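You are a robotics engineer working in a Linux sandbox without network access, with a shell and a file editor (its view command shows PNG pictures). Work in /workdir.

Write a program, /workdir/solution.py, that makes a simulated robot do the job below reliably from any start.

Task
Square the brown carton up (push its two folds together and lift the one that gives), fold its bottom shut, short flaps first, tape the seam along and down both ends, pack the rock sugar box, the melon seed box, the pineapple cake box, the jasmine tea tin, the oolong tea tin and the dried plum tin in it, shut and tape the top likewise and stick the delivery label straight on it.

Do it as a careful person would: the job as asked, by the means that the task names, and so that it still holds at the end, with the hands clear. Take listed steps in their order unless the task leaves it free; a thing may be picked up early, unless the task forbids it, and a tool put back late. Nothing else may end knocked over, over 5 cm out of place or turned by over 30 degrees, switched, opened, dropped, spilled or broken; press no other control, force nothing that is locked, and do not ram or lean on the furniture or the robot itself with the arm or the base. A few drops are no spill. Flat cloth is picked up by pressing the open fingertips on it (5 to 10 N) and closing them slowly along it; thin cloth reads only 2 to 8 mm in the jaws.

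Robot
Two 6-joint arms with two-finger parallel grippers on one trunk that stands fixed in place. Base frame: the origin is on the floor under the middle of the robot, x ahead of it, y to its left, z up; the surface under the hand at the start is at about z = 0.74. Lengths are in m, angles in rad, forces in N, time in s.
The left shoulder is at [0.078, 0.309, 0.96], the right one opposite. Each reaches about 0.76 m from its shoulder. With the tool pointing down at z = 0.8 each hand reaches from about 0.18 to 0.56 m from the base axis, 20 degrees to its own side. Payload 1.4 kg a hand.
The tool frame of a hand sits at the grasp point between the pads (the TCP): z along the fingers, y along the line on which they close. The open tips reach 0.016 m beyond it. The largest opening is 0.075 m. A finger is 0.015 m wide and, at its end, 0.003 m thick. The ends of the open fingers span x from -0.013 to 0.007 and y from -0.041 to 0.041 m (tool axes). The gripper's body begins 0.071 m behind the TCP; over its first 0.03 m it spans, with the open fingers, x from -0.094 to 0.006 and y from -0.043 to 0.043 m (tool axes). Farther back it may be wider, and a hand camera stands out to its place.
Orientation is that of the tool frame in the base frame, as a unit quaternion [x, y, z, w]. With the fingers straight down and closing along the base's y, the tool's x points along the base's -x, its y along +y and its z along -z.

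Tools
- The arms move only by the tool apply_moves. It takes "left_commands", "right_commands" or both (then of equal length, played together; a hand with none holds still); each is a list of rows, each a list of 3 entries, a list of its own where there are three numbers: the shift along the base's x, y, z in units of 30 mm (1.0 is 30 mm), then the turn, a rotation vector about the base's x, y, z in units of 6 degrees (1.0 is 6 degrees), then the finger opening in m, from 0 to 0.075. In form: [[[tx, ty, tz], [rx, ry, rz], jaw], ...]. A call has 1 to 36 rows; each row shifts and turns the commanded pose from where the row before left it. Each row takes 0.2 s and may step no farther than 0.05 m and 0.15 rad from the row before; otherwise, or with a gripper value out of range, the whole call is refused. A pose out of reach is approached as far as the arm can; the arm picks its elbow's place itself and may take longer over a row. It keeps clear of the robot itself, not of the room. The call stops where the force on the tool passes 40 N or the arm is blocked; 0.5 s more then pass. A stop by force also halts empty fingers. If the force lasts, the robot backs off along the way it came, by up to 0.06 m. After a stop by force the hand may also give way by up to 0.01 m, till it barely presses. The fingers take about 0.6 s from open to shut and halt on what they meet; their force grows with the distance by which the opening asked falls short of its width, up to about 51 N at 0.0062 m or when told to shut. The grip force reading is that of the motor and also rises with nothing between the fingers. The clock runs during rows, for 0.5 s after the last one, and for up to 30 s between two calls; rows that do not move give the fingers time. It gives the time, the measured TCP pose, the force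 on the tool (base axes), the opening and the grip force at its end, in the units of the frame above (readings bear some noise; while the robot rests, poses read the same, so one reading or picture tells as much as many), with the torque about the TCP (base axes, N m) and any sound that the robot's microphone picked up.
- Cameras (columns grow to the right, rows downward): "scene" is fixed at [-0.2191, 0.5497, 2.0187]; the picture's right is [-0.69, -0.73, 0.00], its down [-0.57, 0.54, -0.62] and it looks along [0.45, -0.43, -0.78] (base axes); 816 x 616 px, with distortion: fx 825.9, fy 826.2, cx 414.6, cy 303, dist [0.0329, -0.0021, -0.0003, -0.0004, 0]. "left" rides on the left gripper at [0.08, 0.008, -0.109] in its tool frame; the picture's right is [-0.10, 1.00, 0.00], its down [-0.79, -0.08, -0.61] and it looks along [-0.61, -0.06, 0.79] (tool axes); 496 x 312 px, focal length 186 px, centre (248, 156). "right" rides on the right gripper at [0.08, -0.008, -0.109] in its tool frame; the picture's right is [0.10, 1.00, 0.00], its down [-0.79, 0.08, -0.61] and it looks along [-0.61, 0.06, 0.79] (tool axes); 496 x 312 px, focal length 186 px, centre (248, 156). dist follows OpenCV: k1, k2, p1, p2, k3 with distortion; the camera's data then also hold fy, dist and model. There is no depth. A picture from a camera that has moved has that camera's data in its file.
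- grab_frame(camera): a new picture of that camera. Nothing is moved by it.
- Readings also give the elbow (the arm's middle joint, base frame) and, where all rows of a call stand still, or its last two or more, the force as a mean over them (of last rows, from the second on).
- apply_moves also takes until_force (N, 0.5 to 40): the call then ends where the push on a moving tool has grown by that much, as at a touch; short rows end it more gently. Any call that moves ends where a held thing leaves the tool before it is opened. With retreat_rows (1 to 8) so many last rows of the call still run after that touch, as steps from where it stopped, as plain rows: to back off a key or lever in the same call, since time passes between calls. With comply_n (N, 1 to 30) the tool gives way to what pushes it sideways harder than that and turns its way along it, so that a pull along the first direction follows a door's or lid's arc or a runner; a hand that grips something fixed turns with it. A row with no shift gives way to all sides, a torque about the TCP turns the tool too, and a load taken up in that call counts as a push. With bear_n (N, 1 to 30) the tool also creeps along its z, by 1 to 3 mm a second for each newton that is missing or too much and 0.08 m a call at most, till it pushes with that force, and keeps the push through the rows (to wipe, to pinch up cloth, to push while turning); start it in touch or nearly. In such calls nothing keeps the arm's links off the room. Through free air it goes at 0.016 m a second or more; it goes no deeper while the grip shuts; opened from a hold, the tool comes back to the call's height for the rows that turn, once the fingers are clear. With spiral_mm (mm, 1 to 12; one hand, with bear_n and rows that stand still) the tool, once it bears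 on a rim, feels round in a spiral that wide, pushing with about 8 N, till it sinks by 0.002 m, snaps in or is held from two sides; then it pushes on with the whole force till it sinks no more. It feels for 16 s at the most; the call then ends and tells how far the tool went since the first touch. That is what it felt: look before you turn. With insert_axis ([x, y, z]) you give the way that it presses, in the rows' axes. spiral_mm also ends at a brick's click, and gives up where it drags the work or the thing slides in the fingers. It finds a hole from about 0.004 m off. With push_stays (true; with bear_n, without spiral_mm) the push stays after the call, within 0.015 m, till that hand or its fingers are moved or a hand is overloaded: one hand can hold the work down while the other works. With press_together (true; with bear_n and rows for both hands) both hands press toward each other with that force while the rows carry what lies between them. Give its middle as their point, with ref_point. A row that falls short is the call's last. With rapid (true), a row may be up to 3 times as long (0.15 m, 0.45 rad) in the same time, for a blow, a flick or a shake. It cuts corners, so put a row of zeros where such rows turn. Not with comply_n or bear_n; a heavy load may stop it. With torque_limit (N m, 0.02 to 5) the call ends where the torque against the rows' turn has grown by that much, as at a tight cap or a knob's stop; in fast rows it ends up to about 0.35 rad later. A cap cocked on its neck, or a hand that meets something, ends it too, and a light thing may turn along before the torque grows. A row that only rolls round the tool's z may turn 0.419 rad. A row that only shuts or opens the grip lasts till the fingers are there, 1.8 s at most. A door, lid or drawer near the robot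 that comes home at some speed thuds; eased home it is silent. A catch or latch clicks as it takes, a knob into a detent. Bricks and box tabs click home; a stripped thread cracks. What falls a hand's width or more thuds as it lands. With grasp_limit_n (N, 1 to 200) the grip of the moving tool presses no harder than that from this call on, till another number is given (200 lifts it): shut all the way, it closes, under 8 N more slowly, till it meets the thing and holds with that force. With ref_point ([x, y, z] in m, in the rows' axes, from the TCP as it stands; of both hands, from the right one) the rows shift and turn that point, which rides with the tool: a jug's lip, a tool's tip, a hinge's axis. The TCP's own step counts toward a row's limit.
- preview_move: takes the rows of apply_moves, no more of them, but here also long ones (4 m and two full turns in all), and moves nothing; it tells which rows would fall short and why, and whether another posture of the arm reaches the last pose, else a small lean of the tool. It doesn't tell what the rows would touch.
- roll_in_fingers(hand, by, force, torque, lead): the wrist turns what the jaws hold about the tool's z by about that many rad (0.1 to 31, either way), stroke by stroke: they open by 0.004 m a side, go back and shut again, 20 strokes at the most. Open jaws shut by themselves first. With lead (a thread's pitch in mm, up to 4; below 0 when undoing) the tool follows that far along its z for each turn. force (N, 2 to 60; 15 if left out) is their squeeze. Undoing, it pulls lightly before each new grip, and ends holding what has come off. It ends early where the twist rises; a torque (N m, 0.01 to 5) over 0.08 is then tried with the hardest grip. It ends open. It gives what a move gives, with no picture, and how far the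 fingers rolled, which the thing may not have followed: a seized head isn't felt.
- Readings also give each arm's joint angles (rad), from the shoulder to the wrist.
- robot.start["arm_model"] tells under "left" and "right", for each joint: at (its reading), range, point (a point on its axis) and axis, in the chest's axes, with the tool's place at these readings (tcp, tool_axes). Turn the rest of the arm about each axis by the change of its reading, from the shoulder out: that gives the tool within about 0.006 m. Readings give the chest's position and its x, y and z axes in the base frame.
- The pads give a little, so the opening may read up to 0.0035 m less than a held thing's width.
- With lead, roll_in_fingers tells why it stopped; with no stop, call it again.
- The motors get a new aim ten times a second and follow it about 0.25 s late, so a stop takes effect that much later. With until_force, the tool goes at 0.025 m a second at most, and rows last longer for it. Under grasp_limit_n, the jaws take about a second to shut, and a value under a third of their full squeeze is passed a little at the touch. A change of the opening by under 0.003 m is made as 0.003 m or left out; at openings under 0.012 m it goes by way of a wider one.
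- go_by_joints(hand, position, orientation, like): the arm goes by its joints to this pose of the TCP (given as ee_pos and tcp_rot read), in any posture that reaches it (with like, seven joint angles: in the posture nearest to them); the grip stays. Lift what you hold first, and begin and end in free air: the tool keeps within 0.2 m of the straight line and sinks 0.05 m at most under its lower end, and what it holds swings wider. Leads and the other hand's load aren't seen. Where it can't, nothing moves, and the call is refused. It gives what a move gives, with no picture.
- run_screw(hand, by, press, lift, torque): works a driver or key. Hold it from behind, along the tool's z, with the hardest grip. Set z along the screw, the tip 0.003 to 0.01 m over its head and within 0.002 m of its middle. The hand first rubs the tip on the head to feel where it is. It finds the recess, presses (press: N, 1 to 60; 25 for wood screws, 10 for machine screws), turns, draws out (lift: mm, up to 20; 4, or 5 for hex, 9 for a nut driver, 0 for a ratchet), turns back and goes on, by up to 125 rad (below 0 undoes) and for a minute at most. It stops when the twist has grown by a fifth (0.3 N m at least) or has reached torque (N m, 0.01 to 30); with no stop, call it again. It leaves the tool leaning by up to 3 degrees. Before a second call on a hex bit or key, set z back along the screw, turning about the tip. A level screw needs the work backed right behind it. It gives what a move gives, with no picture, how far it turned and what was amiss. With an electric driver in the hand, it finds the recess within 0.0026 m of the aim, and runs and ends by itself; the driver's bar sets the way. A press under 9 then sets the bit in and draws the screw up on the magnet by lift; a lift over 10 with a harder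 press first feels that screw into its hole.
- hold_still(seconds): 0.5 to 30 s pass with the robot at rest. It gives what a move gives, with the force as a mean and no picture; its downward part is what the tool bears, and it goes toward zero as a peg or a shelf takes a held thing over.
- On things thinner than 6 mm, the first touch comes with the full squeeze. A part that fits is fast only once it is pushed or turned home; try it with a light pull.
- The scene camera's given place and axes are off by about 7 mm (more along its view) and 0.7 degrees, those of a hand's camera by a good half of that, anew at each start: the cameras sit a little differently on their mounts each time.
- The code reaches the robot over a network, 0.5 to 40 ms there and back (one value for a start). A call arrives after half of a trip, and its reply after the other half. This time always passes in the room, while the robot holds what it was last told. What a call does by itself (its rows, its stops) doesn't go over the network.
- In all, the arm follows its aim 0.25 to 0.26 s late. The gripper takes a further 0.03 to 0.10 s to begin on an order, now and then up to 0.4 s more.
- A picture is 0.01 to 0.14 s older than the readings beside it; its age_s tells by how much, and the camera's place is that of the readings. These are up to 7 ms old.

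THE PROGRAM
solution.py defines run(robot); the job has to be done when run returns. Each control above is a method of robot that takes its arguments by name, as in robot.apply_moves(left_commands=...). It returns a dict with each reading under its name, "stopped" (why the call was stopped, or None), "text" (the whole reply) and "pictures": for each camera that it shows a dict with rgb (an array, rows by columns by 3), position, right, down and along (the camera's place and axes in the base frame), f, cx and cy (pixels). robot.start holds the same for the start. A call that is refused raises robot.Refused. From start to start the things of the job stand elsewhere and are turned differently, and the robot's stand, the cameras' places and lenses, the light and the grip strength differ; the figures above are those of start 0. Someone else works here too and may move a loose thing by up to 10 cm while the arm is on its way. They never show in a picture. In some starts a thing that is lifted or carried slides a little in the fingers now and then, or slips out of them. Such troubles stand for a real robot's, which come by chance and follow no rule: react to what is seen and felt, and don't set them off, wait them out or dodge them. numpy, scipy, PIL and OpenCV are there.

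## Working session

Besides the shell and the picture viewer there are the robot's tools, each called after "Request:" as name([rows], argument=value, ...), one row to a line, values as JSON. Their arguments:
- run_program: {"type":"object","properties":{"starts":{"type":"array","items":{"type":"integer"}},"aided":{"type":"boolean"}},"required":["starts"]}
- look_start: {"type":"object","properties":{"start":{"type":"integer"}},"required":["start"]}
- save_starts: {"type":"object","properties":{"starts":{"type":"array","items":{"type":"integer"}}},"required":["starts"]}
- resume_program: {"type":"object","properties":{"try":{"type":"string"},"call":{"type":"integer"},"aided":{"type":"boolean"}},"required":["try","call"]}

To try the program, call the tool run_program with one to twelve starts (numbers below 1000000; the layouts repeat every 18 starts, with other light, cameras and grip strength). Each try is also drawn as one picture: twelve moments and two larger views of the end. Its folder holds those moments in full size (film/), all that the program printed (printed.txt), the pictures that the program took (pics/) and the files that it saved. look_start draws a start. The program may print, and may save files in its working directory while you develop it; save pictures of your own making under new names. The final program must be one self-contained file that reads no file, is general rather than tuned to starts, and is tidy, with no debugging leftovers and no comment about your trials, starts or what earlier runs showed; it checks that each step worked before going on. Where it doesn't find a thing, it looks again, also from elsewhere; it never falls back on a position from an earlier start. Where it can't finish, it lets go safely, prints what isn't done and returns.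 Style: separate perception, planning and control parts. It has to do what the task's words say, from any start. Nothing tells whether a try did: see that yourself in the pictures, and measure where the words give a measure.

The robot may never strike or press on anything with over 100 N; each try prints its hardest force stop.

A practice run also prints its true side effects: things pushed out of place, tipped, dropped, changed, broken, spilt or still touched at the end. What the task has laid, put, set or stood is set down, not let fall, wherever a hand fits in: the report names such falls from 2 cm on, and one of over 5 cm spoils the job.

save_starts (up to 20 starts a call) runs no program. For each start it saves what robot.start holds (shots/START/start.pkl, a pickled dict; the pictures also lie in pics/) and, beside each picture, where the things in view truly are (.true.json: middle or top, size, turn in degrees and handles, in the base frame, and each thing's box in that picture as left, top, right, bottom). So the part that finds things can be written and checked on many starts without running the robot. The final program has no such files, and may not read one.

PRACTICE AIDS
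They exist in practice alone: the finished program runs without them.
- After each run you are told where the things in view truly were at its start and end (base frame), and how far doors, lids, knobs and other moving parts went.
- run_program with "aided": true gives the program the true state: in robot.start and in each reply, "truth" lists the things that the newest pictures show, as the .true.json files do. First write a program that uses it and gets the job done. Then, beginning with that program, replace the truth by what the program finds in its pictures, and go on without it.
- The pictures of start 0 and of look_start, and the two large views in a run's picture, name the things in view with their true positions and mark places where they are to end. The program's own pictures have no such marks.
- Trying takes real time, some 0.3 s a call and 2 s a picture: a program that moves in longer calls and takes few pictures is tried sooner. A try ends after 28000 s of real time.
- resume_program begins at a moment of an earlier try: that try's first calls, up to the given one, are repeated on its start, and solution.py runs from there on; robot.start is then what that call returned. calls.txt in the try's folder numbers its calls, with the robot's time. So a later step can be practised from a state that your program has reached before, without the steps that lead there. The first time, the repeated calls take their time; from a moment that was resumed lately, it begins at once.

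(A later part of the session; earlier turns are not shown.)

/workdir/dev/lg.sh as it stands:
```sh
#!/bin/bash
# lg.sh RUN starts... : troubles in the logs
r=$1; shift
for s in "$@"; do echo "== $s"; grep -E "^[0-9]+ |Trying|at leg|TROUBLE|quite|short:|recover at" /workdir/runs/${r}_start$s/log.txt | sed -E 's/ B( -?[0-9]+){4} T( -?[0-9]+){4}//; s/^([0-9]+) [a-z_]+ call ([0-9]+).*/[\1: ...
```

Request:
run_program(starts=[145,146,147,148,149,150,151,152,153,154,155,156], aided=true)

```text
start 145: the program ran to its end; ended at 2007 s after 884 calls; force stops 0; side effects: none; picture: runs/138_start145/film.png
truly, at the start (base frame, m): brown carton middle [0.411, -0.16, 0.742], turned -114.0 degrees; rock sugar box middle [0.599, 0.136, 0.758], turned -101.0 degrees; brown carton inside top [0.371, -0.141, 0.818], turned -114.0 degrees; melon seed box middle [0.479, 0.181, 0.759], turned 26.0 degrees; pineapple cake box middle [0.694, 0.06, 0.755], turned 163.0 degrees; jasmine tea tin middle [0.327, 0.125, 0.76], turned 53.0 degrees; oolong tea tin middle [0.43, 0.081, 0.76], turned -174.0 degrees; dried plum tin middle [0.57, 0.036, 0.757], turned 80.0 degrees; delivery label middle [0.633, -0.088, 0.815], turned -98.0 degrees; brown carton left bottom flap middle [0.348, -0.093, 0.748], turned to 0.0 degrees (shut 90.0, open 0.0); brown carton front bottom flap middle [0.33, -0.124, 0.742], turned to 0.0 degrees (shut 90.0, open 0.0); brown carton left wall middle [0.426, -0.127, 0.748], turned to 2.0 degrees (shut 90.0, open 0.0); brown carton back bottom flap middle [0.269, -0.261, 0.751], turned to 0.0 degrees (shut 90.0, open 0.0); brown carton back wall middle [0.351, -0.297, 0.751], turned to 178.0 degrees (shut 90.0, open 0.0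); brown carton right bottom flap middle [0.259, -0.294, 0.744], turned to -0.0 degrees (shut 90.0, open 0.0); brown carton left top flap middle [0.503, -0.162, 0.748], turned to 0.0 degrees (shut 90.0, open 0.0)
truly, at the end (base frame, m): brown carton middle [0.429, 0.024, 0.792], turned -118.0 degrees; pineapple cake box middle [0.298, 0.012, 0.802], turned -38.0 degrees; delivery label middle [0.386, 0.041, 0.845], turned -27.0 degrees
truly, parts that move: brown carton left bottom flap turns from 90 (shut) to 0 (open) degrees: 0 at the start, 0 to 155.2 on the way, 90 at the end; brown carton front bottom flap turns from 90 (shut) to 0 (open) degrees: 0 at the start, -2.5 to 90.4 on the way, 90 at the end; brown carton left wall turns from 90 (shut) to 0 (open) degrees: 2 at the start, 2 to 135 on the way, 89.1 at the end; brown carton back bottom flap turns from 90 (shut) to 0 (open) degrees: 0 at the start, 0 to 90.3 on the way, 90 at the end; brown carton back wall turns from 90 (shut) to 0 (open) degrees: 178 at the start, 45 to 178 on the way, 90.9 at the end; brown carton right bottom flap turns from 90 (shut) to 0 (open) degrees: -0 at the start, -0 to 138.9 on the way, 89.8 at the end; brown carton left top flap turns from 90 (shut) to 0 (open) degrees: 0 at the start, -0.5 to 149.1 on the way, 89.9 at the end; brown carton front top flap turns from 90 (shut) to 0 (open) degrees: 0 at the start, -1.4 to 90.3 on the way, 90.1 at the end
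DONE recovered at [427]

start 146: the program ran to its end; ended at 2354 s after 1064 calls; force stops 0; side effects: none; picture: runs/138_start146/film.png
truly, at the start (base frame, m): brown carton middle [0.414, -0.255, 0.742], turned -70.0 degrees; rock sugar box middle [0.398, 0.015, 0.758], turned 84.0 degrees; brown carton inside top [0.372, -0.271, 0.818], turned -70.0 degrees; melon seed box middle [0.569, -0.056, 0.759], turned -124.0 degrees; pineapple cake box middle [0.7, -0.083, 0.755], turned -158.0 degrees; jasmine tea tin middle [0.486, 0.099, 0.76], turned -179.0 degrees; oolong tea tin middle [0.661, 0.047, 0.76], turned 134.0 degrees; dried plum tin middle [0.457, -0.059, 0.757], turned 82.0 degrees; delivery label middle [0.649, -0.212, 0.815], turned -95.0 degrees; brown carton left bottom flap middle [0.322, -0.252, 0.748], turned to 0.0 degrees (shut 90.0, open 0.0); brown carton front bottom flap middle [0.331, -0.286, 0.742], turned to 0.0 degrees (shut 90.0, open 0.0); brown carton left wall middle [0.402, -0.223, 0.748], turned to 2.0 degrees (shut 90.0, open 0.0); brown carton back bottom flap middle [0.383, -0.427, 0.751], turned to 0.0 degrees (shut 90.0, open 0.0); brown carton left top flap middle [0.482, -0.193, 0.748], turned to 0.0 degrees (shut 90.0, open 0.0); brown carton front top flap middle [0.497, -0.225, 0.742], turned to 0.0 degrees (shut 90.0, open 0.0); brown carton back wall middle [0.466, -0.396, 0.751], turned to 178.0 degrees (shut 90.0, open 0.0)
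truly, at the end (base frame, m): brown carton middle [0.464, -0.024, 0.792], turned -116.0 degrees; brown carton inside top [0.395, 0.01, 0.748], turned -116.0 degrees; delivery label middle [0.427, 0.001, 0.845], turned -26.0 degrees
truly, parts that move: brown carton left bottom flap turns from 90 (shut) to 0 (open) degrees: 0 at the start, 0 to 154.4 on the way, 89.7 at the end; brown carton front bottom flap turns from 90 (shut) to 0 (open) degrees: 0 at the start, -1.9 to 90.4 on the way, 90 at the end; brown carton left wall turns from 90 (shut) to 0 (open) degrees: 2 at the start, 2 to 135 on the way, 90.9 at the end; brown carton back bottom flap turns from 90 (shut) to 0 (open) degrees: 0 at the start, -0.7 to 90.4 on the way, 90 at the end; brown carton left top flap turns from 90 (shut) to 0 (open) degrees: 0 at the start, -1.5 to 156.1 on the way, 93.3 at the end; brown carton front top flap turns from 90 (shut) to 0 (open) degrees: 0 at the start, -1.1 to 90.3 on the way, 90.2 at the end; brown carton back wall turns from 90 (shut) to 0 (open) degrees: 178 at the start, 45 to 178 on the way, 89.1 at the end; brown carton back top flap turns from 90 (shut) to 0 (open) degrees: 0 at the start, -2.3 to 90.3 on the way, 89.9 at the end
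DONE recovered at [99, 219, 270, 543, 690, 714, 768]

start 147: the program ran to its end; ended at 2409 s after 1090 calls; force stops 0; side effects: none; picture: runs/138_start147/film.png
truly, at the start (base frame, m): brown carton middle [0.397, -0.243, 0.742], turned -83.0 degrees; rock sugar box middle [0.328, 0.072, 0.758], turned -166.0 degrees; brown carton inside top [0.353, -0.249, 0.818], turned -83.0 degrees; melon seed box middle [0.606, 0.113, 0.759], turned 10.0 degrees; pineapple cake box middle [0.278, 0.156, 0.755], turned 96.0 degrees; jasmine tea tin middle [0.472, 0.11, 0.76], turned -86.0 degrees; oolong tea tin middle [0.4, -0.057, 0.76], turned 161.0 degrees; dried plum tin middle [0.507, 0.021, 0.757], turned -114.0 degrees; delivery label middle [0.669, -0.084, 0.815], turned -70.0 degrees; brown carton left bottom flap middle [0.308, -0.219, 0.748], turned to 0.0 degrees (shut 90.0, open 0.0); brown carton front bottom flap middle [0.309, -0.254, 0.742], turned to 0.0 degrees (shut 90.0, open 0.0); brown carton left wall middle [0.392, -0.209, 0.748], turned to 2.0 degrees (shut 90.0, open 0.0); brown carton left top flap middle [0.477, -0.198, 0.748], turned to 0.0 degrees (shut 90.0, open 0.0); brown carton back bottom flap middle [0.327, -0.403, 0.751], turned to 0.0 degrees (shut 90.0, open 0.0); brown carton front top flap middle [0.485, -0.233, 0.742], turned to 0.0 degrees (shut 90.0, open 0.0); brown carton back wall middle [0.415, -0.392, 0.751], turned to 178.0 degrees (shut 90.0, open 0.0)
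truly, at the end (base frame, m): brown carton middle [0.46, -0.019, 0.792], turned -117.0 degrees; brown carton inside top [0.392, 0.016, 0.748], turned -117.0 degrees; delivery label middle [0.417, 0.0, 0.845], turned -27.0 degrees
truly, parts that move: brown carton left bottom flap turns from 90 (shut) to 0 (open) degrees: 0 at the start, 0 to 152.5 on the way, 89.7 at the end; brown carton front bottom flap turns from 90 (shut) to 0 (open) degrees: 0 at the start, -2.6 to 90.3 on the way, 90 at the end; brown carton left wall turns from 90 (shut) to 0 (open) degrees: 2 at the start, 2 to 135 on the way, 89.9 at the end; brown carton left top flap turns from 90 (shut) to 0 (open) degrees: 0 at the start, -1.4 to 154.7 on the way, 92.4 at the end; brown carton back bottom flap turns from 90 (shut) to 0 (open) degrees: 0 at the start, 0 to 90.3 on the way, 90 at the end; brown carton front top flap turns from 90 (shut) to 0 (open) degrees: 0 at the start, -1.2 to 90.3 on the way, 90.1 at the end; brown carton back wall turns from 90 (shut) to 0 (open) degrees: 178 at the start, 45 to 178 on the way, 90.1 at the end; brown carton back top flap turns from 90 (shut) to 0 (open) degrees: 0 at the start, -2.5 to 90.3 on the way, 89.8 at the end
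DONE recovered at [510, 831, 898]

start 148: the program ran to its end; ended at 2030 s after 900 calls; force stops 0; side effects: none; picture: runs/138_start148/film.png
truly, at the start (base frame, m): brown carton middle [0.473, -0.29, 0.742], turned -68.0 degrees; rock sugar box middle [0.53, -0.104, 0.758], turned 82.0 degrees; brown carton inside top [0.432, -0.307, 0.818], turned -68.0 degrees; melon seed box middle [0.686, -0.004, 0.759], turned -68.0 degrees; pineapple cake box middle [0.425, 0.086, 0.755], turned -134.0 degrees; jasmine tea tin middle [0.319, 0.011, 0.76], turned -159.0 degrees; oolong tea tin middle [0.546, -0.012, 0.76], turned 4.0 degrees; dried plum tin middle [0.396, -0.085, 0.757], turned -101.0 degrees; delivery label middle [0.657, -0.183, 0.815], turned -69.0 degrees; brown carton left bottom flap middle [0.381, -0.289, 0.748], turned to 0.0 degrees (shut 90.0, open 0.0); brown carton front bottom flap middle [0.391, -0.323, 0.742], turned to 0.0 degrees (shut 90.0, open 0.0); brown carton left wall middle [0.46, -0.258, 0.748], turned to 2.0 degrees (shut 90.0, open 0.0); brown carton back bottom flap middle [0.447, -0.463, 0.751], turned to 0.0 degrees (shut 90.0, open 0.0); brown carton left top flap middle [0.539, -0.226, 0.748], turned to 0.0 degrees (shut 90.0, open 0.0); brown carton front top flap middle [0.556, -0.257, 0.742], turned to 0.0 degrees (shut 90.0, open 0.0); brown carton back wall middle [0.529, -0.43, 0.751], turned to 178.0 degrees (shut 90.0, open 0.0)
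truly, at the end (base frame, m): brown carton middle [0.462, -0.02, 0.792], turned -117.0 degrees; melon seed box middle [0.329, -0.029, 0.806], turned 139.0 degrees; oolong tea tin middle [0.33, -0.032, 0.767], turned -155.0 degrees; delivery label middle [0.421, 0.002, 0.845], turned -27.0 degrees
truly, parts that move: brown carton left bottom flap turns from 90 (shut) to 0 (open) degrees: 0 at the start, 0 to 157.5 on the way, 91.1 at the end; brown carton front bottom flap turns from 90 (shut) to 0 (open) degrees: 0 at the start, -2.2 to 90.3 on the way, 90 at the end; brown carton left wall turns from 90 (shut) to 0 (open) degrees: 2 at the start, 2 to 135 on the way, 89.9 at the end; brown carton back bottom flap turns from 90 (shut) to 0 (open) degrees: 0 at the start, 0 to 90.3 on the way, 90 at the end; brown carton left top flap turns from 90 (shut) to 0 (open) degrees: 0 at the start, -0.8 to 152.6 on the way, 91.3 at the end; brown carton front top flap turns from 90 (shut) to 0 (open) degrees: 0 at the start, -1.5 to 90.3 on the way, 90.1 at the end; brown carton back wall turns from 90 (shut) to 0 (open) degrees: 178 at the start, 45 to 178 on the way, 90.1 at the end; brown carton back top flap turns from 90 (shut) to 0 (open) degrees: 0 at the start, -1.7 to 90.3 on the way, 89.9 at the end
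DONE recovered at []

start 149: the program ran to its end; ended at 2035 s after 942 calls; force stops 1, the hardest at 40 N; side effects: none; picture: runs/138_start149/film.png
truly, at the start (base frame, m): brown carton middle [0.442, -0.226, 0.742], turned -98.0 degrees; rock sugar box middle [0.34, 0.131, 0.758], turned 131.0 degrees; brown carton inside top [0.398, -0.22, 0.818], turned -98.0 degrees; melon seed box middle [0.671, 0.105, 0.759], turned 12.0 degrees; pineapple cake box middle [0.577, -0.005, 0.755], turned -168.0 degrees; jasmine tea tin middle [0.458, 0.103, 0.76], turned -96.0 degrees; oolong tea tin middle [0.459, -0.027, 0.76], turned 47.0 degrees; dried plum tin middle [0.367, 0.01, 0.757], turned -178.0 degrees; delivery label middle [0.679, -0.152, 0.815], turned -82.0 degrees; brown carton front bottom flap middle [0.354, -0.214, 0.742], turned to 0.0 degrees (shut 90.0, open 0.0); brown carton left bottom flap middle [0.363, -0.18, 0.748], turned to 0.0 degrees (shut 90.0, open 0.0); brown carton back bottom flap middle [0.333, -0.362, 0.751], turned to 0.0 degrees (shut 90.0, open 0.0); brown carton left wall middle [0.447, -0.191, 0.748], turned to 2.0 degrees (shut 90.0, open 0.0); brown carton back wall middle [0.421, -0.375, 0.751], turned to 178.0 degrees (shut 90.0, open 0.0); brown carton left top flap middle [0.531, -0.203, 0.748], turned to 0.0 degrees (shut 90.0, open 0.0); brown carton front top flap middle [0.53, -0.239, 0.742], turned to 0.0 degrees (shut 90.0, open 0.0)
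truly, at the end (base frame, m): brown carton middle [0.467, -0.025, 0.792], turned -116.0 degrees; pineapple cake box middle [0.342, -0.036, 0.802], turned 143.0 degrees; delivery label middle [0.369, 0.023, 0.845], turned -26.0 degrees
truly, parts that move: brown carton front bottom flap turns from 90 (shut) to 0 (open) degrees: 0 at the start, -2.7 to 90.3 on the way, 90 at the end; brown carton left bottom flap turns from 90 (shut) to 0 (open) degrees: 0 at the start, 0 to 152.4 on the way, 89.7 at the end; brown carton back bottom flap turns from 90 (shut) to 0 (open) degrees: 0 at the start, 0 to 90.3 on the way, 90 at the end; brown carton left wall turns from 90 (shut) to 0 (open) degrees: 2 at the start, 2 to 135 on the way, 92.1 at the end; brown carton back wall turns from 90 (shut) to 0 (open) degrees: 178 at the start, 45 to 178 on the way, 87.9 at the end; brown carton left top flap turns from 90 (shut) to 0 (open) degrees: 0 at the start, -1.5 to 156.4 on the way, 93.7 at the end; brown carton front top flap turns from 90 (shut) to 0 (open) degrees: 0 at the start, -1.4 to 90.3 on the way, 90.1 at the end; brown carton back top flap turns from 90 (shut) to 0 (open) degrees: 0 at the start, -1.5 to 90.3 on the way, 90 at the end
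DONE recovered at [191, 827]

start 150: the program ran to its end; ended at 1987 s after 916 calls; force stops 0; side effects: none; picture: runs/138_start150/film.png
truly, at the start (base frame, m): brown carton middle [0.45, -0.204, 0.742], turned -71.0 degrees; rock sugar box middle [0.365, 0.137, 0.758], turned -10.0 degrees; brown carton inside top [0.408, -0.219, 0.818], turned -71.0 degrees; melon seed box middle [0.485, 0.147, 0.759], turned 136.0 degrees; pineapple cake box middle [0.649, 0.107, 0.755], turned -103.0 degrees; jasmine tea tin middle [0.415, 0.01, 0.76], turned 158.0 degrees; oolong tea tin middle [0.76, 0.069, 0.76], turned -36.0 degrees; dried plum tin middle [0.538, -0.003, 0.757], turned 33.0 degrees; delivery label middle [0.656, -0.058, 0.815], turned -97.0 degrees; brown carton left bottom flap middle [0.358, -0.198, 0.748], turned to 0.0 degrees (shut 90.0, open 0.0); brown carton front bottom flap middle [0.366, -0.233, 0.742], turned to 0.0 degrees (shut 90.0, open 0.0); brown carton left wall middle [0.439, -0.171, 0.748], turned to 2.0 degrees (shut 90.0, open 0.0); brown carton back bottom flap middle [0.414, -0.375, 0.751], turned to 0.0 degrees (shut 90.0, open 0.0); brown carton back wall middle [0.498, -0.346, 0.751], turned to 178.0 degrees (shut 90.0, open 0.0); brown carton left top flap middle [0.519, -0.144, 0.748], turned to 0.0 degrees (shut 90.0, open 0.0); brown carton front top flap middle [0.534, -0.176, 0.742], turned to 0.0 degrees (shut 90.0, open 0.0)
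truly, at the end (base frame, m): brown carton middle [0.448, 0.038, 0.792], turned -117.0 degrees; brown carton inside top [0.38, 0.073, 0.748], turned -117.0 degrees; delivery label middle [0.41, 0.064, 0.845], turned -27.0 degrees; brown carton left top flap middle [0.413, 0.14, 0.837], turned to 92.5 degrees (shut 90.0, open 0.0)
truly, parts that move: brown carton left bottom flap turns from 90 (shut) to 0 (open) degrees: 0 at the start, 0 to 157.3 on the way, 91.4 at the end; brown carton front bottom flap turns from 90 (shut) to 0 (open) degrees: 0 at the start, -3.1 to 90.4 on the way, 90 at the end; brown carton left wall turns from 90 (shut) to 0 (open) degrees: 2 at the start, 2 to 135 on the way, 91.2 at the end; brown carton back bottom flap turns from 90 (shut) to 0 (open) degrees: 0 at the start, 0 to 90.4 on the way, 90 at the end; brown carton back wall turns from 90 (shut) to 0 (open) degrees: 178 at the start, 45 to 178 on the way, 88.8 at the end; brown carton left top flap turns from 90 (shut) to 0 (open) degrees: 0 at the start, -1.5 to 154.5 on the way, 92.5 at the end; brown carton front top flap turns from 90 (shut) to 0 (open) degrees: 0 at the start, -1.1 to 90.3 on the way, 90.1 at the end; brown carton back top flap turns from 90 (shut) to 0 (open) degrees: 0 at the start, -2.9 to 90.3 on the way, 89.9 at the end
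DONE recovered at []

start 151: the program ran to its end; ended at 1895 s after 833 calls; force stops 0; side effects: none; picture: runs/138_start151/film.png
truly, at the start (base frame, m): rock sugar box middle [0.37, -0.022, 0.758], turned -61.0 degrees; brown carton inside top [0.359, -0.277, 0.818], turned -53.0 degrees; melon seed box middle [0.412, 0.076, 0.759], turned 80.0 degrees; pineapple cake box middle [0.662, 0.066, 0.755], turned -30.0 degrees; jasmine tea tin middle [0.476, -0.026, 0.76], turned -159.0 degrees; oolong tea tin middle [0.632, -0.03, 0.76], turned 165.0 degrees; dried plum tin middle [0.524, 0.093, 0.757], turned -80.0 degrees; delivery label middle [0.644, -0.188, 0.815], turned -77.0 degrees; brown carton left bottom flap middle [0.306, -0.273, 0.748], turned to 0.0 degrees (shut 90.0, open 0.0); brown carton left wall middle [0.374, -0.222, 0.748], turned to 2.0 degrees (shut 90.0, open 0.0); brown carton front bottom flap middle [0.324, -0.304, 0.742], turned to 0.0 degrees (shut 90.0, open 0.0); brown carton left top flap middle [0.441, -0.171, 0.748], turned to 0.0 degrees (shut 90.0, open 0.0); brown carton front top flap middle [0.466, -0.197, 0.742], turned to 0.0 degrees (shut 90.0, open 0.0); brown carton back bottom flap middle [0.414, -0.423, 0.751], turned to 0.0 degrees (shut 90.0, open 0.0); brown carton back wall middle [0.485, -0.37, 0.751], turned to 178.0 degrees (shut 90.0, open 0.0); brown carton back top flap middle [0.556, -0.317, 0.751], turned to -0.0 degrees (shut 90.0, open 0.0)
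truly, at the end (base frame, m): brown carton middle [0.51, -0.129, 0.792], turned -46.0 degrees; delivery label middle [0.644, -0.188, 0.815], turned -77.0 degrees
truly, parts that move: brown carton left bottom flap turns from 90 (shut) to 0 (open) degrees: 0 at the start, 0 to 153 on the way, 89.7 at the end; brown carton left wall turns from 90 (shut) to 0 (open) degrees: 2 at the start, 2 to 135 on the way, 89.7 at the end; brown carton front bottom flap turns from 90 (shut) to 0 (open) degrees: 0 at the start, -3 to 90.4 on the way, 90 at the end; brown carton left top flap turns from 90 (shut) to 0 (open) degrees: 0 at the start, -1.5 to 152.1 on the way, 91.2 at the end; brown carton front top flap turns from 90 (shut) to 0 (open) degrees: 0 at the start, -3.3 to 90.3 on the way, 90.3 at the end; brown carton back bottom flap turns from 90 (shut) to 0 (open) degrees: 0 at the start, 0 to 90.4 on the way, 90 at the end; brown carton back wall turns from 90 (shut) to 0 (open) degrees: 178 at the start, 45 to 178 on the way, 90.3 at the end; brown carton back top flap turns from 90 (shut) to 0 (open) degrees: -0 at the start, -2.3 to 90.3 on the way, 90.1 at the end
TROUBLE in 9 no way to move the tape gun | by_roll:2231 < gun_toward:2233 < slide_gun:3284 < put_gun_home:3306 call 833 recovered at [729, 752, 773, 785, 797, 809, 821]

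start 152: the program ran to its end; ended at 1871 s after 930 calls; force stops 1, the hardest at 40 N; side effects: none; picture: runs/138_start152/film.png
truly, at the start (base frame, m): brown carton middle [0.462, -0.264, 0.742], turned -76.0 degrees; rock sugar box middle [0.32, 0.11, 0.758], turned 168.0 degrees; brown carton inside top [0.419, -0.275, 0.818], turned -76.0 degrees; melon seed box middle [0.404, 0.101, 0.759], turned 29.0 degrees; pineapple cake box middle [0.562, -0.066, 0.755], turned -32.0 degrees; jasmine tea tin middle [0.327, -0.097, 0.76], turned -24.0 degrees; oolong tea tin middle [0.43, -0.012, 0.76], turned 105.0 degrees; dried plum tin middle [0.616, 0.062, 0.757], turned 104.0 degrees; delivery label middle [0.668, -0.194, 0.815], turned -121.0 degrees; brown carton left bottom flap middle [0.371, -0.25, 0.748], turned to 0.0 degrees (shut 90.0, open 0.0); brown carton front bottom flap middle [0.376, -0.285, 0.742], turned to 0.0 degrees (shut 90.0, open 0.0); brown carton left wall middle [0.453, -0.23, 0.748], turned to 2.0 degrees (shut 90.0, open 0.0); brown carton back bottom flap middle [0.413, -0.431, 0.751], turned to 0.0 degrees (shut 90.0, open 0.0); brown carton left top flap middle [0.536, -0.209, 0.748], turned to 0.0 degrees (shut 90.0, open 0.0); brown carton back wall middle [0.499, -0.409, 0.751], turned to 178.0 degrees (shut 90.0, open 0.0); brown carton front top flap middle [0.548, -0.242, 0.742], turned to 0.0 degrees (shut 90.0, open 0.0)
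truly, at the end (base frame, m): brown carton middle [0.46, -0.029, 0.792], turned -120.0 degrees; brown carton inside top [0.394, 0.01, 0.748], turned -120.0 degrees; pineapple cake box middle [0.328, -0.036, 0.798], turned -44.0 degrees; delivery label middle [0.426, -0.006, 0.845], turned -30.0 degrees
truly, parts that move: brown carton left bottom flap turns from 90 (shut) to 0 (open) degrees: 0 at the start, 0 to 159 on the way, 92.4 at the end; brown carton front bottom flap turns from 90 (shut) to 0 (open) degrees: 0 at the start, -2.6 to 90.3 on the way, 90 at the end; brown carton left wall turns from 90 (shut) to 0 (open) degrees: 2 at the start, 2 to 97.4 on the way, 89.9 at the end; brown carton back bottom flap turns from 90 (shut) to 0 (open) degrees: 0 at the start, -0.3 to 90.4 on the way, 90 at the end; brown carton left top flap turns from 90 (shut) to 0 (open) degrees: 0 at the start, -0.4 to 154.3 on the way, 92.4 at the end; brown carton back wall turns from 90 (shut) to 0 (open) degrees: 178 at the start, 45 to 178 on the way, 90.1 at the end; brown carton front top flap turns from 90 (shut) to 0 (open) degrees: 0 at the start, -3.6 to 90.3 on the way, 90.2 at the end; brown carton back top flap turns from 90 (shut) to 0 (open) degrees: 0 at the start, -2.4 to 90.3 on the way, 89.9 at the end
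DONE recovered at [527]

start 153: the program ran to its end; ended at 2029 s after 938 calls; force stops 0; side effects: none; picture: runs/138_start153/film.png
truly, at the start (base frame, m): brown carton middle [0.438, -0.205, 0.742], turned -92.0 degrees; rock sugar box middle [0.369, 0.158, 0.758], turned 89.0 degrees; brown carton inside top [0.394, -0.203, 0.818], turned -92.0 degrees; melon seed box middle [0.369, -0.014, 0.759], turned 85.0 degrees; pineapple cake box middle [0.613, 0.055, 0.755], turned 53.0 degrees; jasmine tea tin middle [0.488, 0.055, 0.76], turned -156.0 degrees; oolong tea tin middle [0.712, -0.004, 0.76], turned -34.0 degrees; dried plum tin middle [0.511, -0.03, 0.757], turned -9.0 degrees; delivery label middle [0.653, -0.222, 0.815], turned -92.0 degrees; brown carton front bottom flap middle [0.349, -0.201, 0.742], turned to 0.0 degrees (shut 90.0, open 0.0); brown carton left bottom flap middle [0.355, -0.166, 0.748], turned to 0.0 degrees (shut 90.0, open 0.0); brown carton back bottom flap middle [0.343, -0.351, 0.751], turned to 0.0 degrees (shut 90.0, open 0.0); brown carton left wall middle [0.44, -0.169, 0.748], turned to 2.0 degrees (shut 90.0, open 0.0); brown carton back wall middle [0.432, -0.354, 0.751], turned to 178.0 degrees (shut 90.0, open 0.0); brown carton front top flap middle [0.527, -0.208, 0.742], turned to 0.0 degrees (shut 90.0, open 0.0); brown carton left top flap middle [0.524, -0.173, 0.748], turned to 0.0 degrees (shut 90.0, open 0.0)
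truly, at the end (base frame, m): brown carton middle [0.464, -0.026, 0.792], turned -117.0 degrees; oolong tea tin middle [0.341, -0.032, 0.802], turned 179.0 degrees; delivery label middle [0.427, -0.004, 0.845], turned -28.0 degrees; red tape gun middle [0.461, -0.588, 0.769], turned -1.0 degrees
truly, parts that move: brown carton front bottom flap turns from 90 (shut) to 0 (open) degrees: 0 at the start, -2.2 to 90.3 on the way, 90 at the end; brown carton left bottom flap turns from 90 (shut) to 0 (open) degrees: 0 at the start, 0 to 151.9 on the way, 89.7 at the end; brown carton back bottom flap turns from 90 (shut) to 0 (open) degrees: 0 at the start, -0.2 to 90.4 on the way, 90 at the end; brown carton left wall turns from 90 (shut) to 0 (open) degrees: 2 at the start, 2 to 135 on the way, 89.8 at the end; brown carton back wall turns from 90 (shut) to 0 (open) degrees: 178 at the start, 45 to 178 on the way, 90.2 at the end; brown carton front top flap turns from 90 (shut) to 0 (open) degrees: 0 at the start, -1.8 to 90.3 on the way, 90.2 at the end; brown carton left top flap turns from 90 (shut) to 0 (open) degrees: 0 at the start, -0.6 to 155.3 on the way, 92.9 at the end; brown carton back top flap turns from 90 (shut) to 0 (open) degrees: 0 at the start, -2.1 to 90.3 on the way, 90 at the end
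DONE recovered at [432]

start 154: the program ran to its end; ended at 2089 s after 912 calls; force stops 1, the hardest at 40 N; side effects: none; picture: runs/138_start154/film.png
truly, at the start (base frame, m): brown carton middle [0.299, -0.045, 0.742], turned -90.0 degrees; rock sugar box middle [0.21, 0.305, 0.758], turned -28.0 degrees; brown carton inside top [0.254, -0.045, 0.818], turned -90.0 degrees; melon seed box middle [0.551, 0.267, 0.759], turned 110.0 degrees; pineapple cake box middle [0.225, 0.179, 0.755], turned -103.0 degrees; jasmine tea tin middle [0.527, 0.153, 0.76], turned -40.0 degrees; oolong tea tin middle [0.426, 0.13, 0.76], turned -121.0 degrees; dried plum tin middle [0.421, 0.281, 0.757], turned 50.0 degrees; delivery label middle [0.529, 0.01, 0.815], turned -90.0 degrees; brown carton left wall middle [0.299, -0.01, 0.748], turned to 2.0 degrees (shut 90.0, open 0.0); brown carton left bottom flap middle [0.214, -0.01, 0.748], turned to 0.0 degrees (shut 90.0, open 0.0); brown carton front bottom flap middle [0.21, -0.045, 0.742], turned to 0.0 degrees (shut 90.0, open 0.0); brown carton left top flap middle [0.384, -0.01, 0.748], turned to 0.0 degrees (shut 90.0, open 0.0); brown carton front top flap middle [0.388, -0.045, 0.742], turned to 0.0 degrees (shut 90.0, open 0.0); brown carton back wall middle [0.299, -0.195, 0.751], turned to 178.0 degrees (shut 90.0, open 0.0); brown carton back bottom flap middle [0.21, -0.195, 0.751], turned to 0.0 degrees (shut 90.0, open 0.0)
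truly, at the end (base frame, m): brown carton middle [0.463, -0.19, 0.792], turned -61.0 degrees; delivery label middle [0.425, -0.212, 0.845], turned -150.0 degrees; long post middle [0.319, -0.671, 0.827], turned 90.0 degrees; red tape gun middle [0.333, -0.453, 0.769], turned 6.0 degrees; long post middle [0.369, -0.671, 0.827], turned 90.0 degrees; copper valve needle middle [0.269, -0.719, 0.805], turned 90.0 degrees; brown carton back top flap middle [0.362, -0.245, 0.843], turned to 90.0 degrees (shut 90.0, open 0.0); brown carton right top flap middle [0.431, -0.291, 0.839], turned to 89.8 degrees (shut 90.0, open 0.0); long post middle [0.419, -0.671, 0.827], turned 90.0 degrees; brown carton back wall middle [0.328, -0.264, 0.792], turned to 90.1 degrees (shut 90.0, open 0.0); short post middle [0.319, -0.719, 0.791], turned 90.0 degrees; short post middle [0.369, -0.719, 0.791], turned 90.0 degrees; brown carton right wall middle [0.45, -0.325, 0.792], turned to 89.9 degrees (shut 90.0, open 0.0); post block middle [0.344, -0.695, 0.755], turned -90.0 degrees
truly, parts that move: brown carton left wall turns from 90 (shut) to 0 (open) degrees: 2 at the start, 2 to 135 on the way, 89.9 at the end; brown carton left bottom flap turns from 90 (shut) to 0 (open) degrees: 0 at the start, 0 to 157.8 on the way, 91.6 at the end; brown carton front bottom flap turns from 90 (shut) to 0 (open) degrees: 0 at the start, -2.2 to 90.4 on the way, 90 at the end; brown carton left top flap turns from 90 (shut) to 0 (open) degrees: 0 at the start, -1.5 to 152.5 on the way, 91 at the end; brown carton front top flap turns from 90 (shut) to 0 (open) degrees: 0 at the start, -2.5 to 90.3 on the way, 90.2 at the end; brown carton back wall turns from 90 (shut) to 0 (open) degrees: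 178 at the start, 45 to 178 on the way, 90.1 at the end; brown carton back bottom flap turns from 90 (shut) to 0 (open) degrees: 0 at the start, 0 to 90.3 on the way, 90 at the end; brown carton back top flap turns from 90 (shut) to 0 (open) degrees: 0 at the start, -1.9 to 90.3 on the way, 90 at the end
DONE recovered at [414, 574]

start 155: the program ran to its end; ended at 2132 s after 955 calls; force stops 0; side effects: none; picture: runs/138_start155/film.png
truly, at the start (base frame, m): brown carton middle [0.386, -0.183, 0.742], turned -104.0 degrees; rock sugar box middle [0.285, 0.217, 0.758], turned 1.0 degrees; brown carton inside top [0.343, -0.172, 0.818], turned -104.0 degrees; melon seed box middle [0.474, 0.027, 0.759], turned 14.0 degrees; pineapple cake box middle [0.512, 0.194, 0.755], turned -158.0 degrees; jasmine tea tin middle [0.353, 0.089, 0.76], turned 28.0 degrees; oolong tea tin middle [0.66, 0.014, 0.76], turned -2.0 degrees; dried plum tin middle [0.558, 0.087, 0.757], turned -28.0 degrees; delivery label middle [0.579, -0.09, 0.815], turned -90.0 degrees; brown carton front bottom flap middle [0.3, -0.161, 0.742], turned to 0.0 degrees (shut 90.0, open 0.0); brown carton left wall middle [0.395, -0.149, 0.748], turned to 2.0 degrees (shut 90.0, open 0.0); brown carton left bottom flap middle [0.312, -0.128, 0.748], turned to 0.0 degrees (shut 90.0, open 0.0); brown carton back wall middle [0.35, -0.328, 0.751], turned to 178.0 degrees (shut 90.0, open 0.0); brown carton back bottom flap middle [0.264, -0.307, 0.751], turned to 0.0 degrees (shut 90.0, open 0.0); brown carton front top flap middle [0.472, -0.204, 0.742], turned to 0.0 degrees (shut 90.0, open 0.0); brown carton left top flap middle [0.477, -0.169, 0.748], turned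 to 0.0 degrees (shut 90.0, open 0.0)
truly, at the end (base frame, m): brown carton middle [0.555, 0.085, 0.792], turned -114.0 degrees; brown carton inside top [0.485, 0.116, 0.748], turned -114.0 degrees; oolong tea tin middle [0.429, 0.066, 0.801], turned -103.0 degrees; delivery label middle [0.45, 0.129, 0.845], turned -24.0 degrees; red tape gun middle [0.382, -0.549, 0.769], turned 5.0 degrees; long post middle [0.369, -0.771, 0.827], turned 90.0 degrees
truly, parts that move: brown carton front bottom flap turns from 90 (shut) to 0 (open) degrees: 0 at the start, -4.6 to 90.3 on the way, 90 at the end; brown carton left wall turns from 90 (shut) to 0 (open) degrees: 2 at the start, 2 to 135 on the way, 89.9 at the end; brown carton left bottom flap turns from 90 (shut) to 0 (open) degrees: 0 at the start, 0 to 155.4 on the way, 90.1 at the end; brown carton back wall turns from 90 (shut) to 0 (open) degrees: 178 at the start, 45 to 178 on the way, 90.1 at the end; brown carton back bottom flap turns from 90 (shut) to 0 (open) degrees: 0 at the start, 0 to 90.3 on the way, 90 at the end; brown carton front top flap turns from 90 (shut) to 0 (open) degrees: 0 at the start, -1.1 to 90.3 on the way, 90.1 at the end; brown carton left top flap turns from 90 (shut) to 0 (open) degrees: 0 at the start, -1.5 to 153.9 on the way, 91.9 at the end; brown carton back top flap turns from 90 (shut) to 0 (open) degrees: 0 at the start, -2.8 to 90.3 on the way, 89.9 at the end
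DONE recovered at [167, 493]

start 156: the program ran to its end; ended at 1975 s after 892 calls; force stops 0; side effects: none; picture: runs/138_start156/film.png
truly, at the start (base frame, m): brown carton middle [0.5, -0.048, 0.742], turned -85.0 degrees; rock sugar box middle [0.392, 0.275, 0.758], turned 57.0 degrees; brown carton inside top [0.455, -0.052, 0.818], turned -85.0 degrees; melon seed box middle [0.502, 0.233, 0.759], turned 36.0 degrees; pineapple cake box middle [0.499, 0.132, 0.755], turned -41.0 degrees; jasmine tea tin middle [0.632, 0.176, 0.76], turned -52.0 degrees; oolong tea tin middle [0.77, 0.181, 0.76], turned 44.0 degrees; dried plum tin middle [0.687, 0.26, 0.757], turned -84.0 degrees; delivery label middle [0.74, 0.022, 0.815], turned -88.0 degrees; brown carton left bottom flap middle [0.412, -0.02, 0.748], turned to 0.0 degrees (shut 90.0, open 0.0); brown carton front bottom flap middle [0.411, -0.055, 0.742], turned to 0.0 degrees (shut 90.0, open 0.0); brown carton back bottom flap middle [0.423, -0.205, 0.751], turned to 0.0 degrees (shut 90.0, open 0.0); brown carton left wall middle [0.497, -0.013, 0.748], turned to 2.0 degrees (shut 90.0, open 0.0); brown carton back wall middle [0.512, -0.198, 0.751], turned to 178.0 degrees (shut 90.0, open 0.0); brown carton left top flap middle [0.582, -0.007, 0.748], turned to 0.0 degrees (shut 90.0, open 0.0); brown carton front top flap middle [0.588, -0.041, 0.742], turned to 0.0 degrees (shut 90.0, open 0.0)
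truly, at the end (base frame, m): brown carton middle [0.51, -0.026, 0.792], turned -116.0 degrees; dried plum tin middle [0.381, -0.037, 0.804], turned 150.0 degrees; delivery label middle [0.412, 0.017, 0.845], turned -26.0 degrees
truly, parts that move: brown carton left bottom flap turns from 90 (shut) to 0 (open) degrees: 0 at the start, 0 to 153.2 on the way, 89.7 at the end; brown carton front bottom flap turns from 90 (shut) to 0 (open) degrees: 0 at the start, -2.6 to 90.4 on the way, 90 at the end; brown carton back bottom flap turns from 90 (shut) to 0 (open) degrees: 0 at the start, -0.1 to 90.4 on the way, 90 at the end; brown carton left wall turns from 90 (shut) to 0 (open) degrees: 2 at the start, 2 to 135 on the way, 90.4 at the end; brown carton back wall turns from 90 (shut) to 0 (open) degrees: 178 at the start, 45 to 178 on the way, 89.6 at the end; brown carton left top flap turns from 90 (shut) to 0 (open) degrees: 0 at the start, -0.2 to 154.1 on the way, 92.1 at the end; brown carton front top flap turns from 90 (shut) to 0 (open) degrees: 0 at the start, -1.6 to 90.3 on the way, 90.1 at the end; brown carton back top flap turns from 90 (shut) to 0 (open) degrees: 0 at the start, -1.7 to 90.3 on the way, 90.1 at the end
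DONE recovered at [599]
```

```bash
cd /workdir; dev/lg.sh 138 145 146 147 149 151 152 153 154 155 156; sed -n 150,286p src/f3_tape.py
```

```text
== 145
[0:67] [1:108] [2:137] [3:180] [4:311] [5:353]  at leg 0 of 1 [ 418 -121 792] y-13 t90 sh89 [ 2. -0. -0.] 0.0163 stopped in row 7 (left hand): the held thing left the tool. (rec 427) [6:606] [7:662] [8:792] [9:812] [10:880] [11:884] 
== 146
[0:67] the rock sugar box is not between the fingers, which are 0.000 m apart. (rec 99) [1:192] [2:207]  at leg 8 of 13 [ 322 -117 866] y-96 t90 sh98 [ 2. -36. 29.] 0.0 the right hand is not where it should be. (rec 219)  at leg 8 of 13 [ 316 -106 866] y-97 t90 sh87 [ 6. 36. 31.] 0.0 the left hand is not where it should be. (rec 270) [3:310] [4:448] [5:492]  at leg 0 of 5 [ 428 -123 792] y-11 t90 sh91 [ -7. 219. -92.] 0.0204 stopped in row 9 (right hand): the held thing left the tool. (rec 543)  at leg 0 of 1 [ 428 -123 792] y-11 t90 sh91 [-23. -7. -44.] 0.0646 (rec 690)  at leg 0 of 1 [ 428 -123 792] y-11 t90 sh91 [-1. -0. -4.] 0.0519 stopped in row 7 (right hand): the held thing left the tool. (rec 714)  at leg 4 of 5 [ 429 -123 792] y-11 t90 sh91 [ 9. 5. 19.] 0.0491 (rec 768) [6:810] [7:861] [8:994] [9:997] [10:1060] [11:1064] 
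== 147
[0:67] [1:170] [2:198] [3:244] [4:381] [5:433] the rock sugar box is not between the fingers, which are 0.000 m apart. (rec 510) [6:681] [7:737]  at leg 7 of 18 [512 -80 792] y-50 t90 sh90 [-5. -2. -6.] 0.0218 the tape does not come off the roll. (rec 831)  at leg 14 of 18 [512 -80 792] y-50 t90 sh90 [-5. 12. -8.] [ 5. 3. 48.] 0.0 0.0218 the right hand is not where it should be. (rec 898) [8:1000] [9:1020] [10:1085] [11:1090] 
== 149
[0:67] [1:162] [2:178]  at leg 8 of 13 [307 -86 866] y-93 t90 sh100 [ 8. -38. 36.] 0.0 stopped in row 24 (right hand): the force on the tool passed its limit at 40 N (the readings are from after the stop). (rec 191) [3:251] [4:384] [5:426] [6:648] [7:702] the seam is not taped. (rec 827) [8:851] [9:870] [10:937] [11:942] 
== 151
[0:67] [1:165] [2:180] [3:225] [4:345] [5:397] [6:586] [7:637]  at leg 0 of 3 [ 510 -129 792] y-46 t90 sh90 [ 29. 30. 373.] 0.0 stopped in row 8 (right hand): the held thing left the tool. (rec 729) no way to move the tape gun. (rec 752) [8:769] (rec 773) (rec 785) (rec 797) (rec 809) (rec 821) TROUBLE in 9 no way to move the tape gun | by_roll:2231 < gun_toward:2233 < slide_gun:3284 < put_gun_home:3306 call 833 
== 152
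 at leg 0 of 1 [ 462 -264 742] y-76 t0 sh2 [-8. -3. 4.] 0.0 [0:67] [1:166] [2:192] [3:234] [4:369] [5:411] the melon seed box is not between the fingers, which are 0.000 m apart. (rec 527) [6:663] [7:719] [8:850] [9:869] [10:926] [11:930] 
== 153
[0:64] [1:136] [2:153] [3:206] [4:334] [5:385]  at leg 1 of 2 [ 424 -125 792] y-13 t90 sh90 [-4. -4. -9.] 0.07 the right hand is not where it should be. (rec 432) [6:654] [7:711] [8:849] [9:867] [10:934] [11:938] 
== 154
 at leg 0 of 1 [299 -45 742] y-90 t0 sh2 [-7. 4. 5.] 0.0 [0:64] [1:120] [2:177] [3:217] [4:348] [5:389]  at leg 0 of 1 [ 425 -122 792] y-12 t90 sh90 [-0. 2. -3.] 0.0292 stopped in row 7 (right hand): the held thing left the tool. (rec 414)  at leg 0 of 1 [ 425 -122 792] y-12 t90 sh90 [ 0. -0. 1.] 0.0388 (rec 574) [6:654] [7:705] [8:841] [9:856] [10:908] [11:912] 
== 155
[0:67] [1:129] [2:154]  at leg 8 of 13 [ 283 -144 866] y-98 t90 sh103 [ 11. -31. 28.] 0.0 the right hand is not where it should be. (rec 167) [3:230] [4:361] [5:415]  at leg 1 of 2 [ 428 -121 792] y-11 t90 sh90 [ 1. 4. 19.] 0.0701 (rec 493) [6:686] [7:742] [8:867] [9:885] [10:951] [11:955] 
== 156
[0:61] [1:103] [2:118] [3:162] [4:302] [5:344]  at leg 0 of 5 [ 438 -120 792] y-12 t90 sh90 [-51. 189. -61.] 0.0205 stopped in row 6 (right hand): the held thing left the tool. (rec 599) [6:636] [7:688] [8:816] [9:833] [10:888] [11:892] 

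    if room(*between(gun, goal)[1:]) < min(enough * 0.02, room(gun)):
        return None
    return planner.choose(ways(gun, goal), gun, enough, max(enough, 0.4))[0]


def gun_toward(planner, gun, goal):
    """The legs that slide the gun to a goal or, from an awkward place, a part of the way."""
    def by_handle(start):
        stops = [replace(start, place=start.place + share * (goal.place - start.place) + aside * Y,
                         yaw=start.yaw + share * wrap(goal.yaw - start.yaw))
                 for share in (0.7, 0.4, 0.2) for aside in (0, 0.05, 0.1, -0.06)]
        return first_of(sliding_gun(planner, nudging_gun, start, stop) for stop in [moved_to(start, goal), *stops])

    def by_roll():
        ways = wheeling_gun if gun.on_edge() else drawing_gun
        stops = [replace(gun, place=vec(x, y, TABLE)) for x in np.arange(0.32, 0.6, 0.04)
                 for y in np.arange(-0.56, -0.3, 0.04)]
        for stop in sorted(stops, key=lambda g: norm(g.place - gun.place) + norm(g.place - goal.place - 0.1 * Y)):
            legs = norm(stop.place - gun.place) > 0.03 and sliding_gun(planner, ways, gun, stop)
            if legs and by_handle(stop):
                return legs
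        raise NoRoom('no way to move the tape gun')

    return by_handle(gun) or by_roll()


def gun_righting(planner, gun):
    """The legs that put a fallen gun back on its plate or, failing that, slide it toward where that can be done."""
    def roomiest(lying, x, yaw):
        return max((replace(lying, place=vec(x, y, TABLE), yaw=yaw) for y in (-0.47, -0.52, -0.42, -0.57)),
                   key=lambda place: min(0.05, planner.room_for(*blocks_of([place]))))

    def righting(place, enough):
        ways = tipping_gun(place) if gun.on_edge() else (legs for end in landings for legs in flipping_gun(place, end))
        return planner.choose((legs for legs in ways if planner.table.room_at(legs[3].after.place)[0] > 0.08),
                              place, enough, max(enough, 0.4))[0]

    landings = [roomiest(Gun(NONE, 0), 0.42, yaw) for yaw in (-10, -60, 40, -110)]
    sites = [roomiest(gun, 0.42, yaw) for yaw in sorted(range(-180, 180, 30), key=lambda yaw: abs(wrap(yaw - gun.yaw)))]
    legs = righting(gun, 0.05)
    for site in sites:
        with contextlib.suppress(NoRoom):
            legs = legs or righting(site, 0.3) and gun_toward(planner, gun, site)
    if not legs:
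        raise NoRoom('no way to right the tape gun')
    return legs


def gun_staging(planner, gun):
    """The nearest place of the gun in which it can be gripped for taping."""
    places = [replace(gun, place=gun.place + vec(x, y, 0), yaw=gun.yaw + spin) for spin in range(0, 91, 10)
              for x in np.arange(-0.12, 0.07, 0.03) for y in np.arange(-0.06, 0.1, 0.03)]
    places.sort(key=lambda place: norm(place.place - gun.place) + 0.002 * (place.yaw - gun.yaw))
    for enough in (0.4, 0.15):
        for place in places:
            if planner.choose(taking_gun(place), place, enough)[0] and (
                    place is places[0] or sliding_gun(planner, nudging_gun, gun, place, enough)):
                return gun if place is places[0] else place
    raise Trouble('no way to take the tape gun')


ROLLER_END = HALF_LENGTH + BOARD / 2 + ROLLER_RADIUS     # where the roller is when it bears on an end wall


def on_seam(carton, onward=0.0, across=0.0, up=0.0):
    """A point given from the middle of the shut flaps; onward is the way of taping, from right to left."""
    return carton.top() + 0.0008 * Z - onward * carton.along + across * carton.across + up * Z


def roller_at(carton, onward, up, rise, forward=0.0, down=0.0):
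    """Waypoint that has the gun's roller in line with the seam, and pushes with it."""
    return TAPING_GRIP.rolling(on_seam(carton, onward, 0, up), -carton.along, rise, -forward * carton.along - down * Z)


def on_flaps(carton, up, push, jaw=0.05, against=0.0):
    """Waypoint that has a left finger over each long flap, and pushes down and against the way of taping."""
    pitch = GRIPPING_PITCH - np.interp(up, [0.02, 0.09], [0, 18])
    return fingertip(on_seam(carton, 0.05, 0, up), aim(carton.yaw, pitch), against * carton.along - push * Z, jaw)


def shutting(carton):
    """The legs that press both long flaps shut; the fingers stay wide apart while the gap between the flaps is."""
    closing = [(0.005, 0), (0.005, 6)] if carton.is_shut() else [(0.04, 1, OPEN), (0.025, 6, OPEN), (0.015, 9, 0.06)]
    return [reach(LEFT, on_flaps(carton, 0.09, 0, OPEN)),
            move(LEFT, on_flaps(carton, 0.068, 0, OPEN), rows=3, exact=True),
            move(LEFT, *(on_flaps(carton, *stage) for stage in closing), on_flaps(carton, 0.005, 12),
                 rows=4, slack=0.018, after=carton.with_flaps(**SHUT))]


def taping(carton, sound=None):
    """Ways to lay the tape up the right end, along the top and down the left end, and to cut it.

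    The left hand holds the flaps shut and steadies the carton. The soft arm can't keep the roller bearing round an
    edge, so the roller is lifted over each; it feels the height of the top before it goes down the left end.
    """
    def along_top(places, rise, forward=1, down=7):
        return [roller_at(carton, onward, ROLLER_RADIUS, rise, forward, down) for onward in places]

    def at_end(beyond, up, rise, back=0.0):
        return roller_at(carton, ROLLER_END + beyond, up, rise, -back)

    up_right_end = [(-0.05, 0), (-0.05, 6), (-0.05, 6), (-0.032, 6), (-0.014, 6), (-0.002, 5), (0.008, 1)]
    beginning = [
        reach(RIGHT, roller_at(carton, -ROLLER_END - 0.035, -0.045, 100)),
        move(RIGHT, roller_at(carton, -ROLLER_END - 0.02, -0.05, 100), exact=True),
        *shutting(carton),
        both(*({LEFT: on_flaps(carton, 0.005, 12, against=max(0, push - 2.5)),
                RIGHT: roller_at(carton, -ROLLER_END, up, 100, push)} for up, push in up_right_end),
             rows=4, sound=sound),
        move(RIGHT, roller_at(carton, -ROLLER_END, 0.026, 95), rows=4, exact=True),
        move(RIGHT, roller_at(carton, -0.1, 0.025, 90), *along_top([-0.1], 85, 0), *along_top((-0.075, -0.05), 80),
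             rows=4, sound=sound),
        move(LEFT, on_flaps(carton, 0.007, 0), on_flaps(carton, 0.05, 0).shifted(-0.03 * carton.along), rows=3)]
    for swing, low in itertools.product((48, 36, 60), (30, 38)):
        def aside(push, up=0.0):
            return pressing(on_seam(carton, 0.02, 0.064, up), aim(carton.yaw - min(swing, 48), 42), push)

        def brace(push, up=0.0, against=0.0):
            spot = pressing(on_seam(carton, 0.03, 0.049, up), aim(carton.yaw - swing, GRIPPING_PITCH - 200 * up), push)
            return replace(spot, force=spot.force - against * carton.along)

        stages = [{LEFT: brace(12, 0, 0.4 * push), RIGHT: at_end(0, up, low, push)}
                  for up, push in ((-0.015, 2.5), (-0.016, 5.8), (-0.029, 5.8), (-0.044, 5.8), (-0.058, 5.8))]
        yield [
            *beginning, move(LEFT, aside(0, 0.04), aside(0), aside(7), rows=4),
            move(RIGHT, *along_top((-0.025, 0, 0.025, 0.05), 75), *along_top([0.07], 62), *along_top([0.082], 45, 0, 6),
                 rows=4, sound=sound, feels=True),
            move(RIGHT, *along_top([0.101], 45, 0.5, 5.5), at_end(-0.016, 0.018, 43), at_end(0.026, 0.022, low),
                 at_end(0.024, -0.016, low), rows=4),
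            move(LEFT, aside(0), aside(0, 0.015), brace(0, 0.015), brace(0), brace(12), rows=3),
            both(*stages[:2], rows=4, slack=0.025), both(*stages[2:], rows=4, slack=0.025, sound=sound),
            move(RIGHT, *(at_end(0, -0.058, rise, 4) for rise in (44, 50, 55, 60)), rows=4),
            both({LEFT: brace(12), RIGHT: at_end(0.025, -0.052, 52)}, rows=4),
            move(LEFT, brace(0), brace(0, 0.04).shifted(0.025 * carton.across), rows=3)]
```

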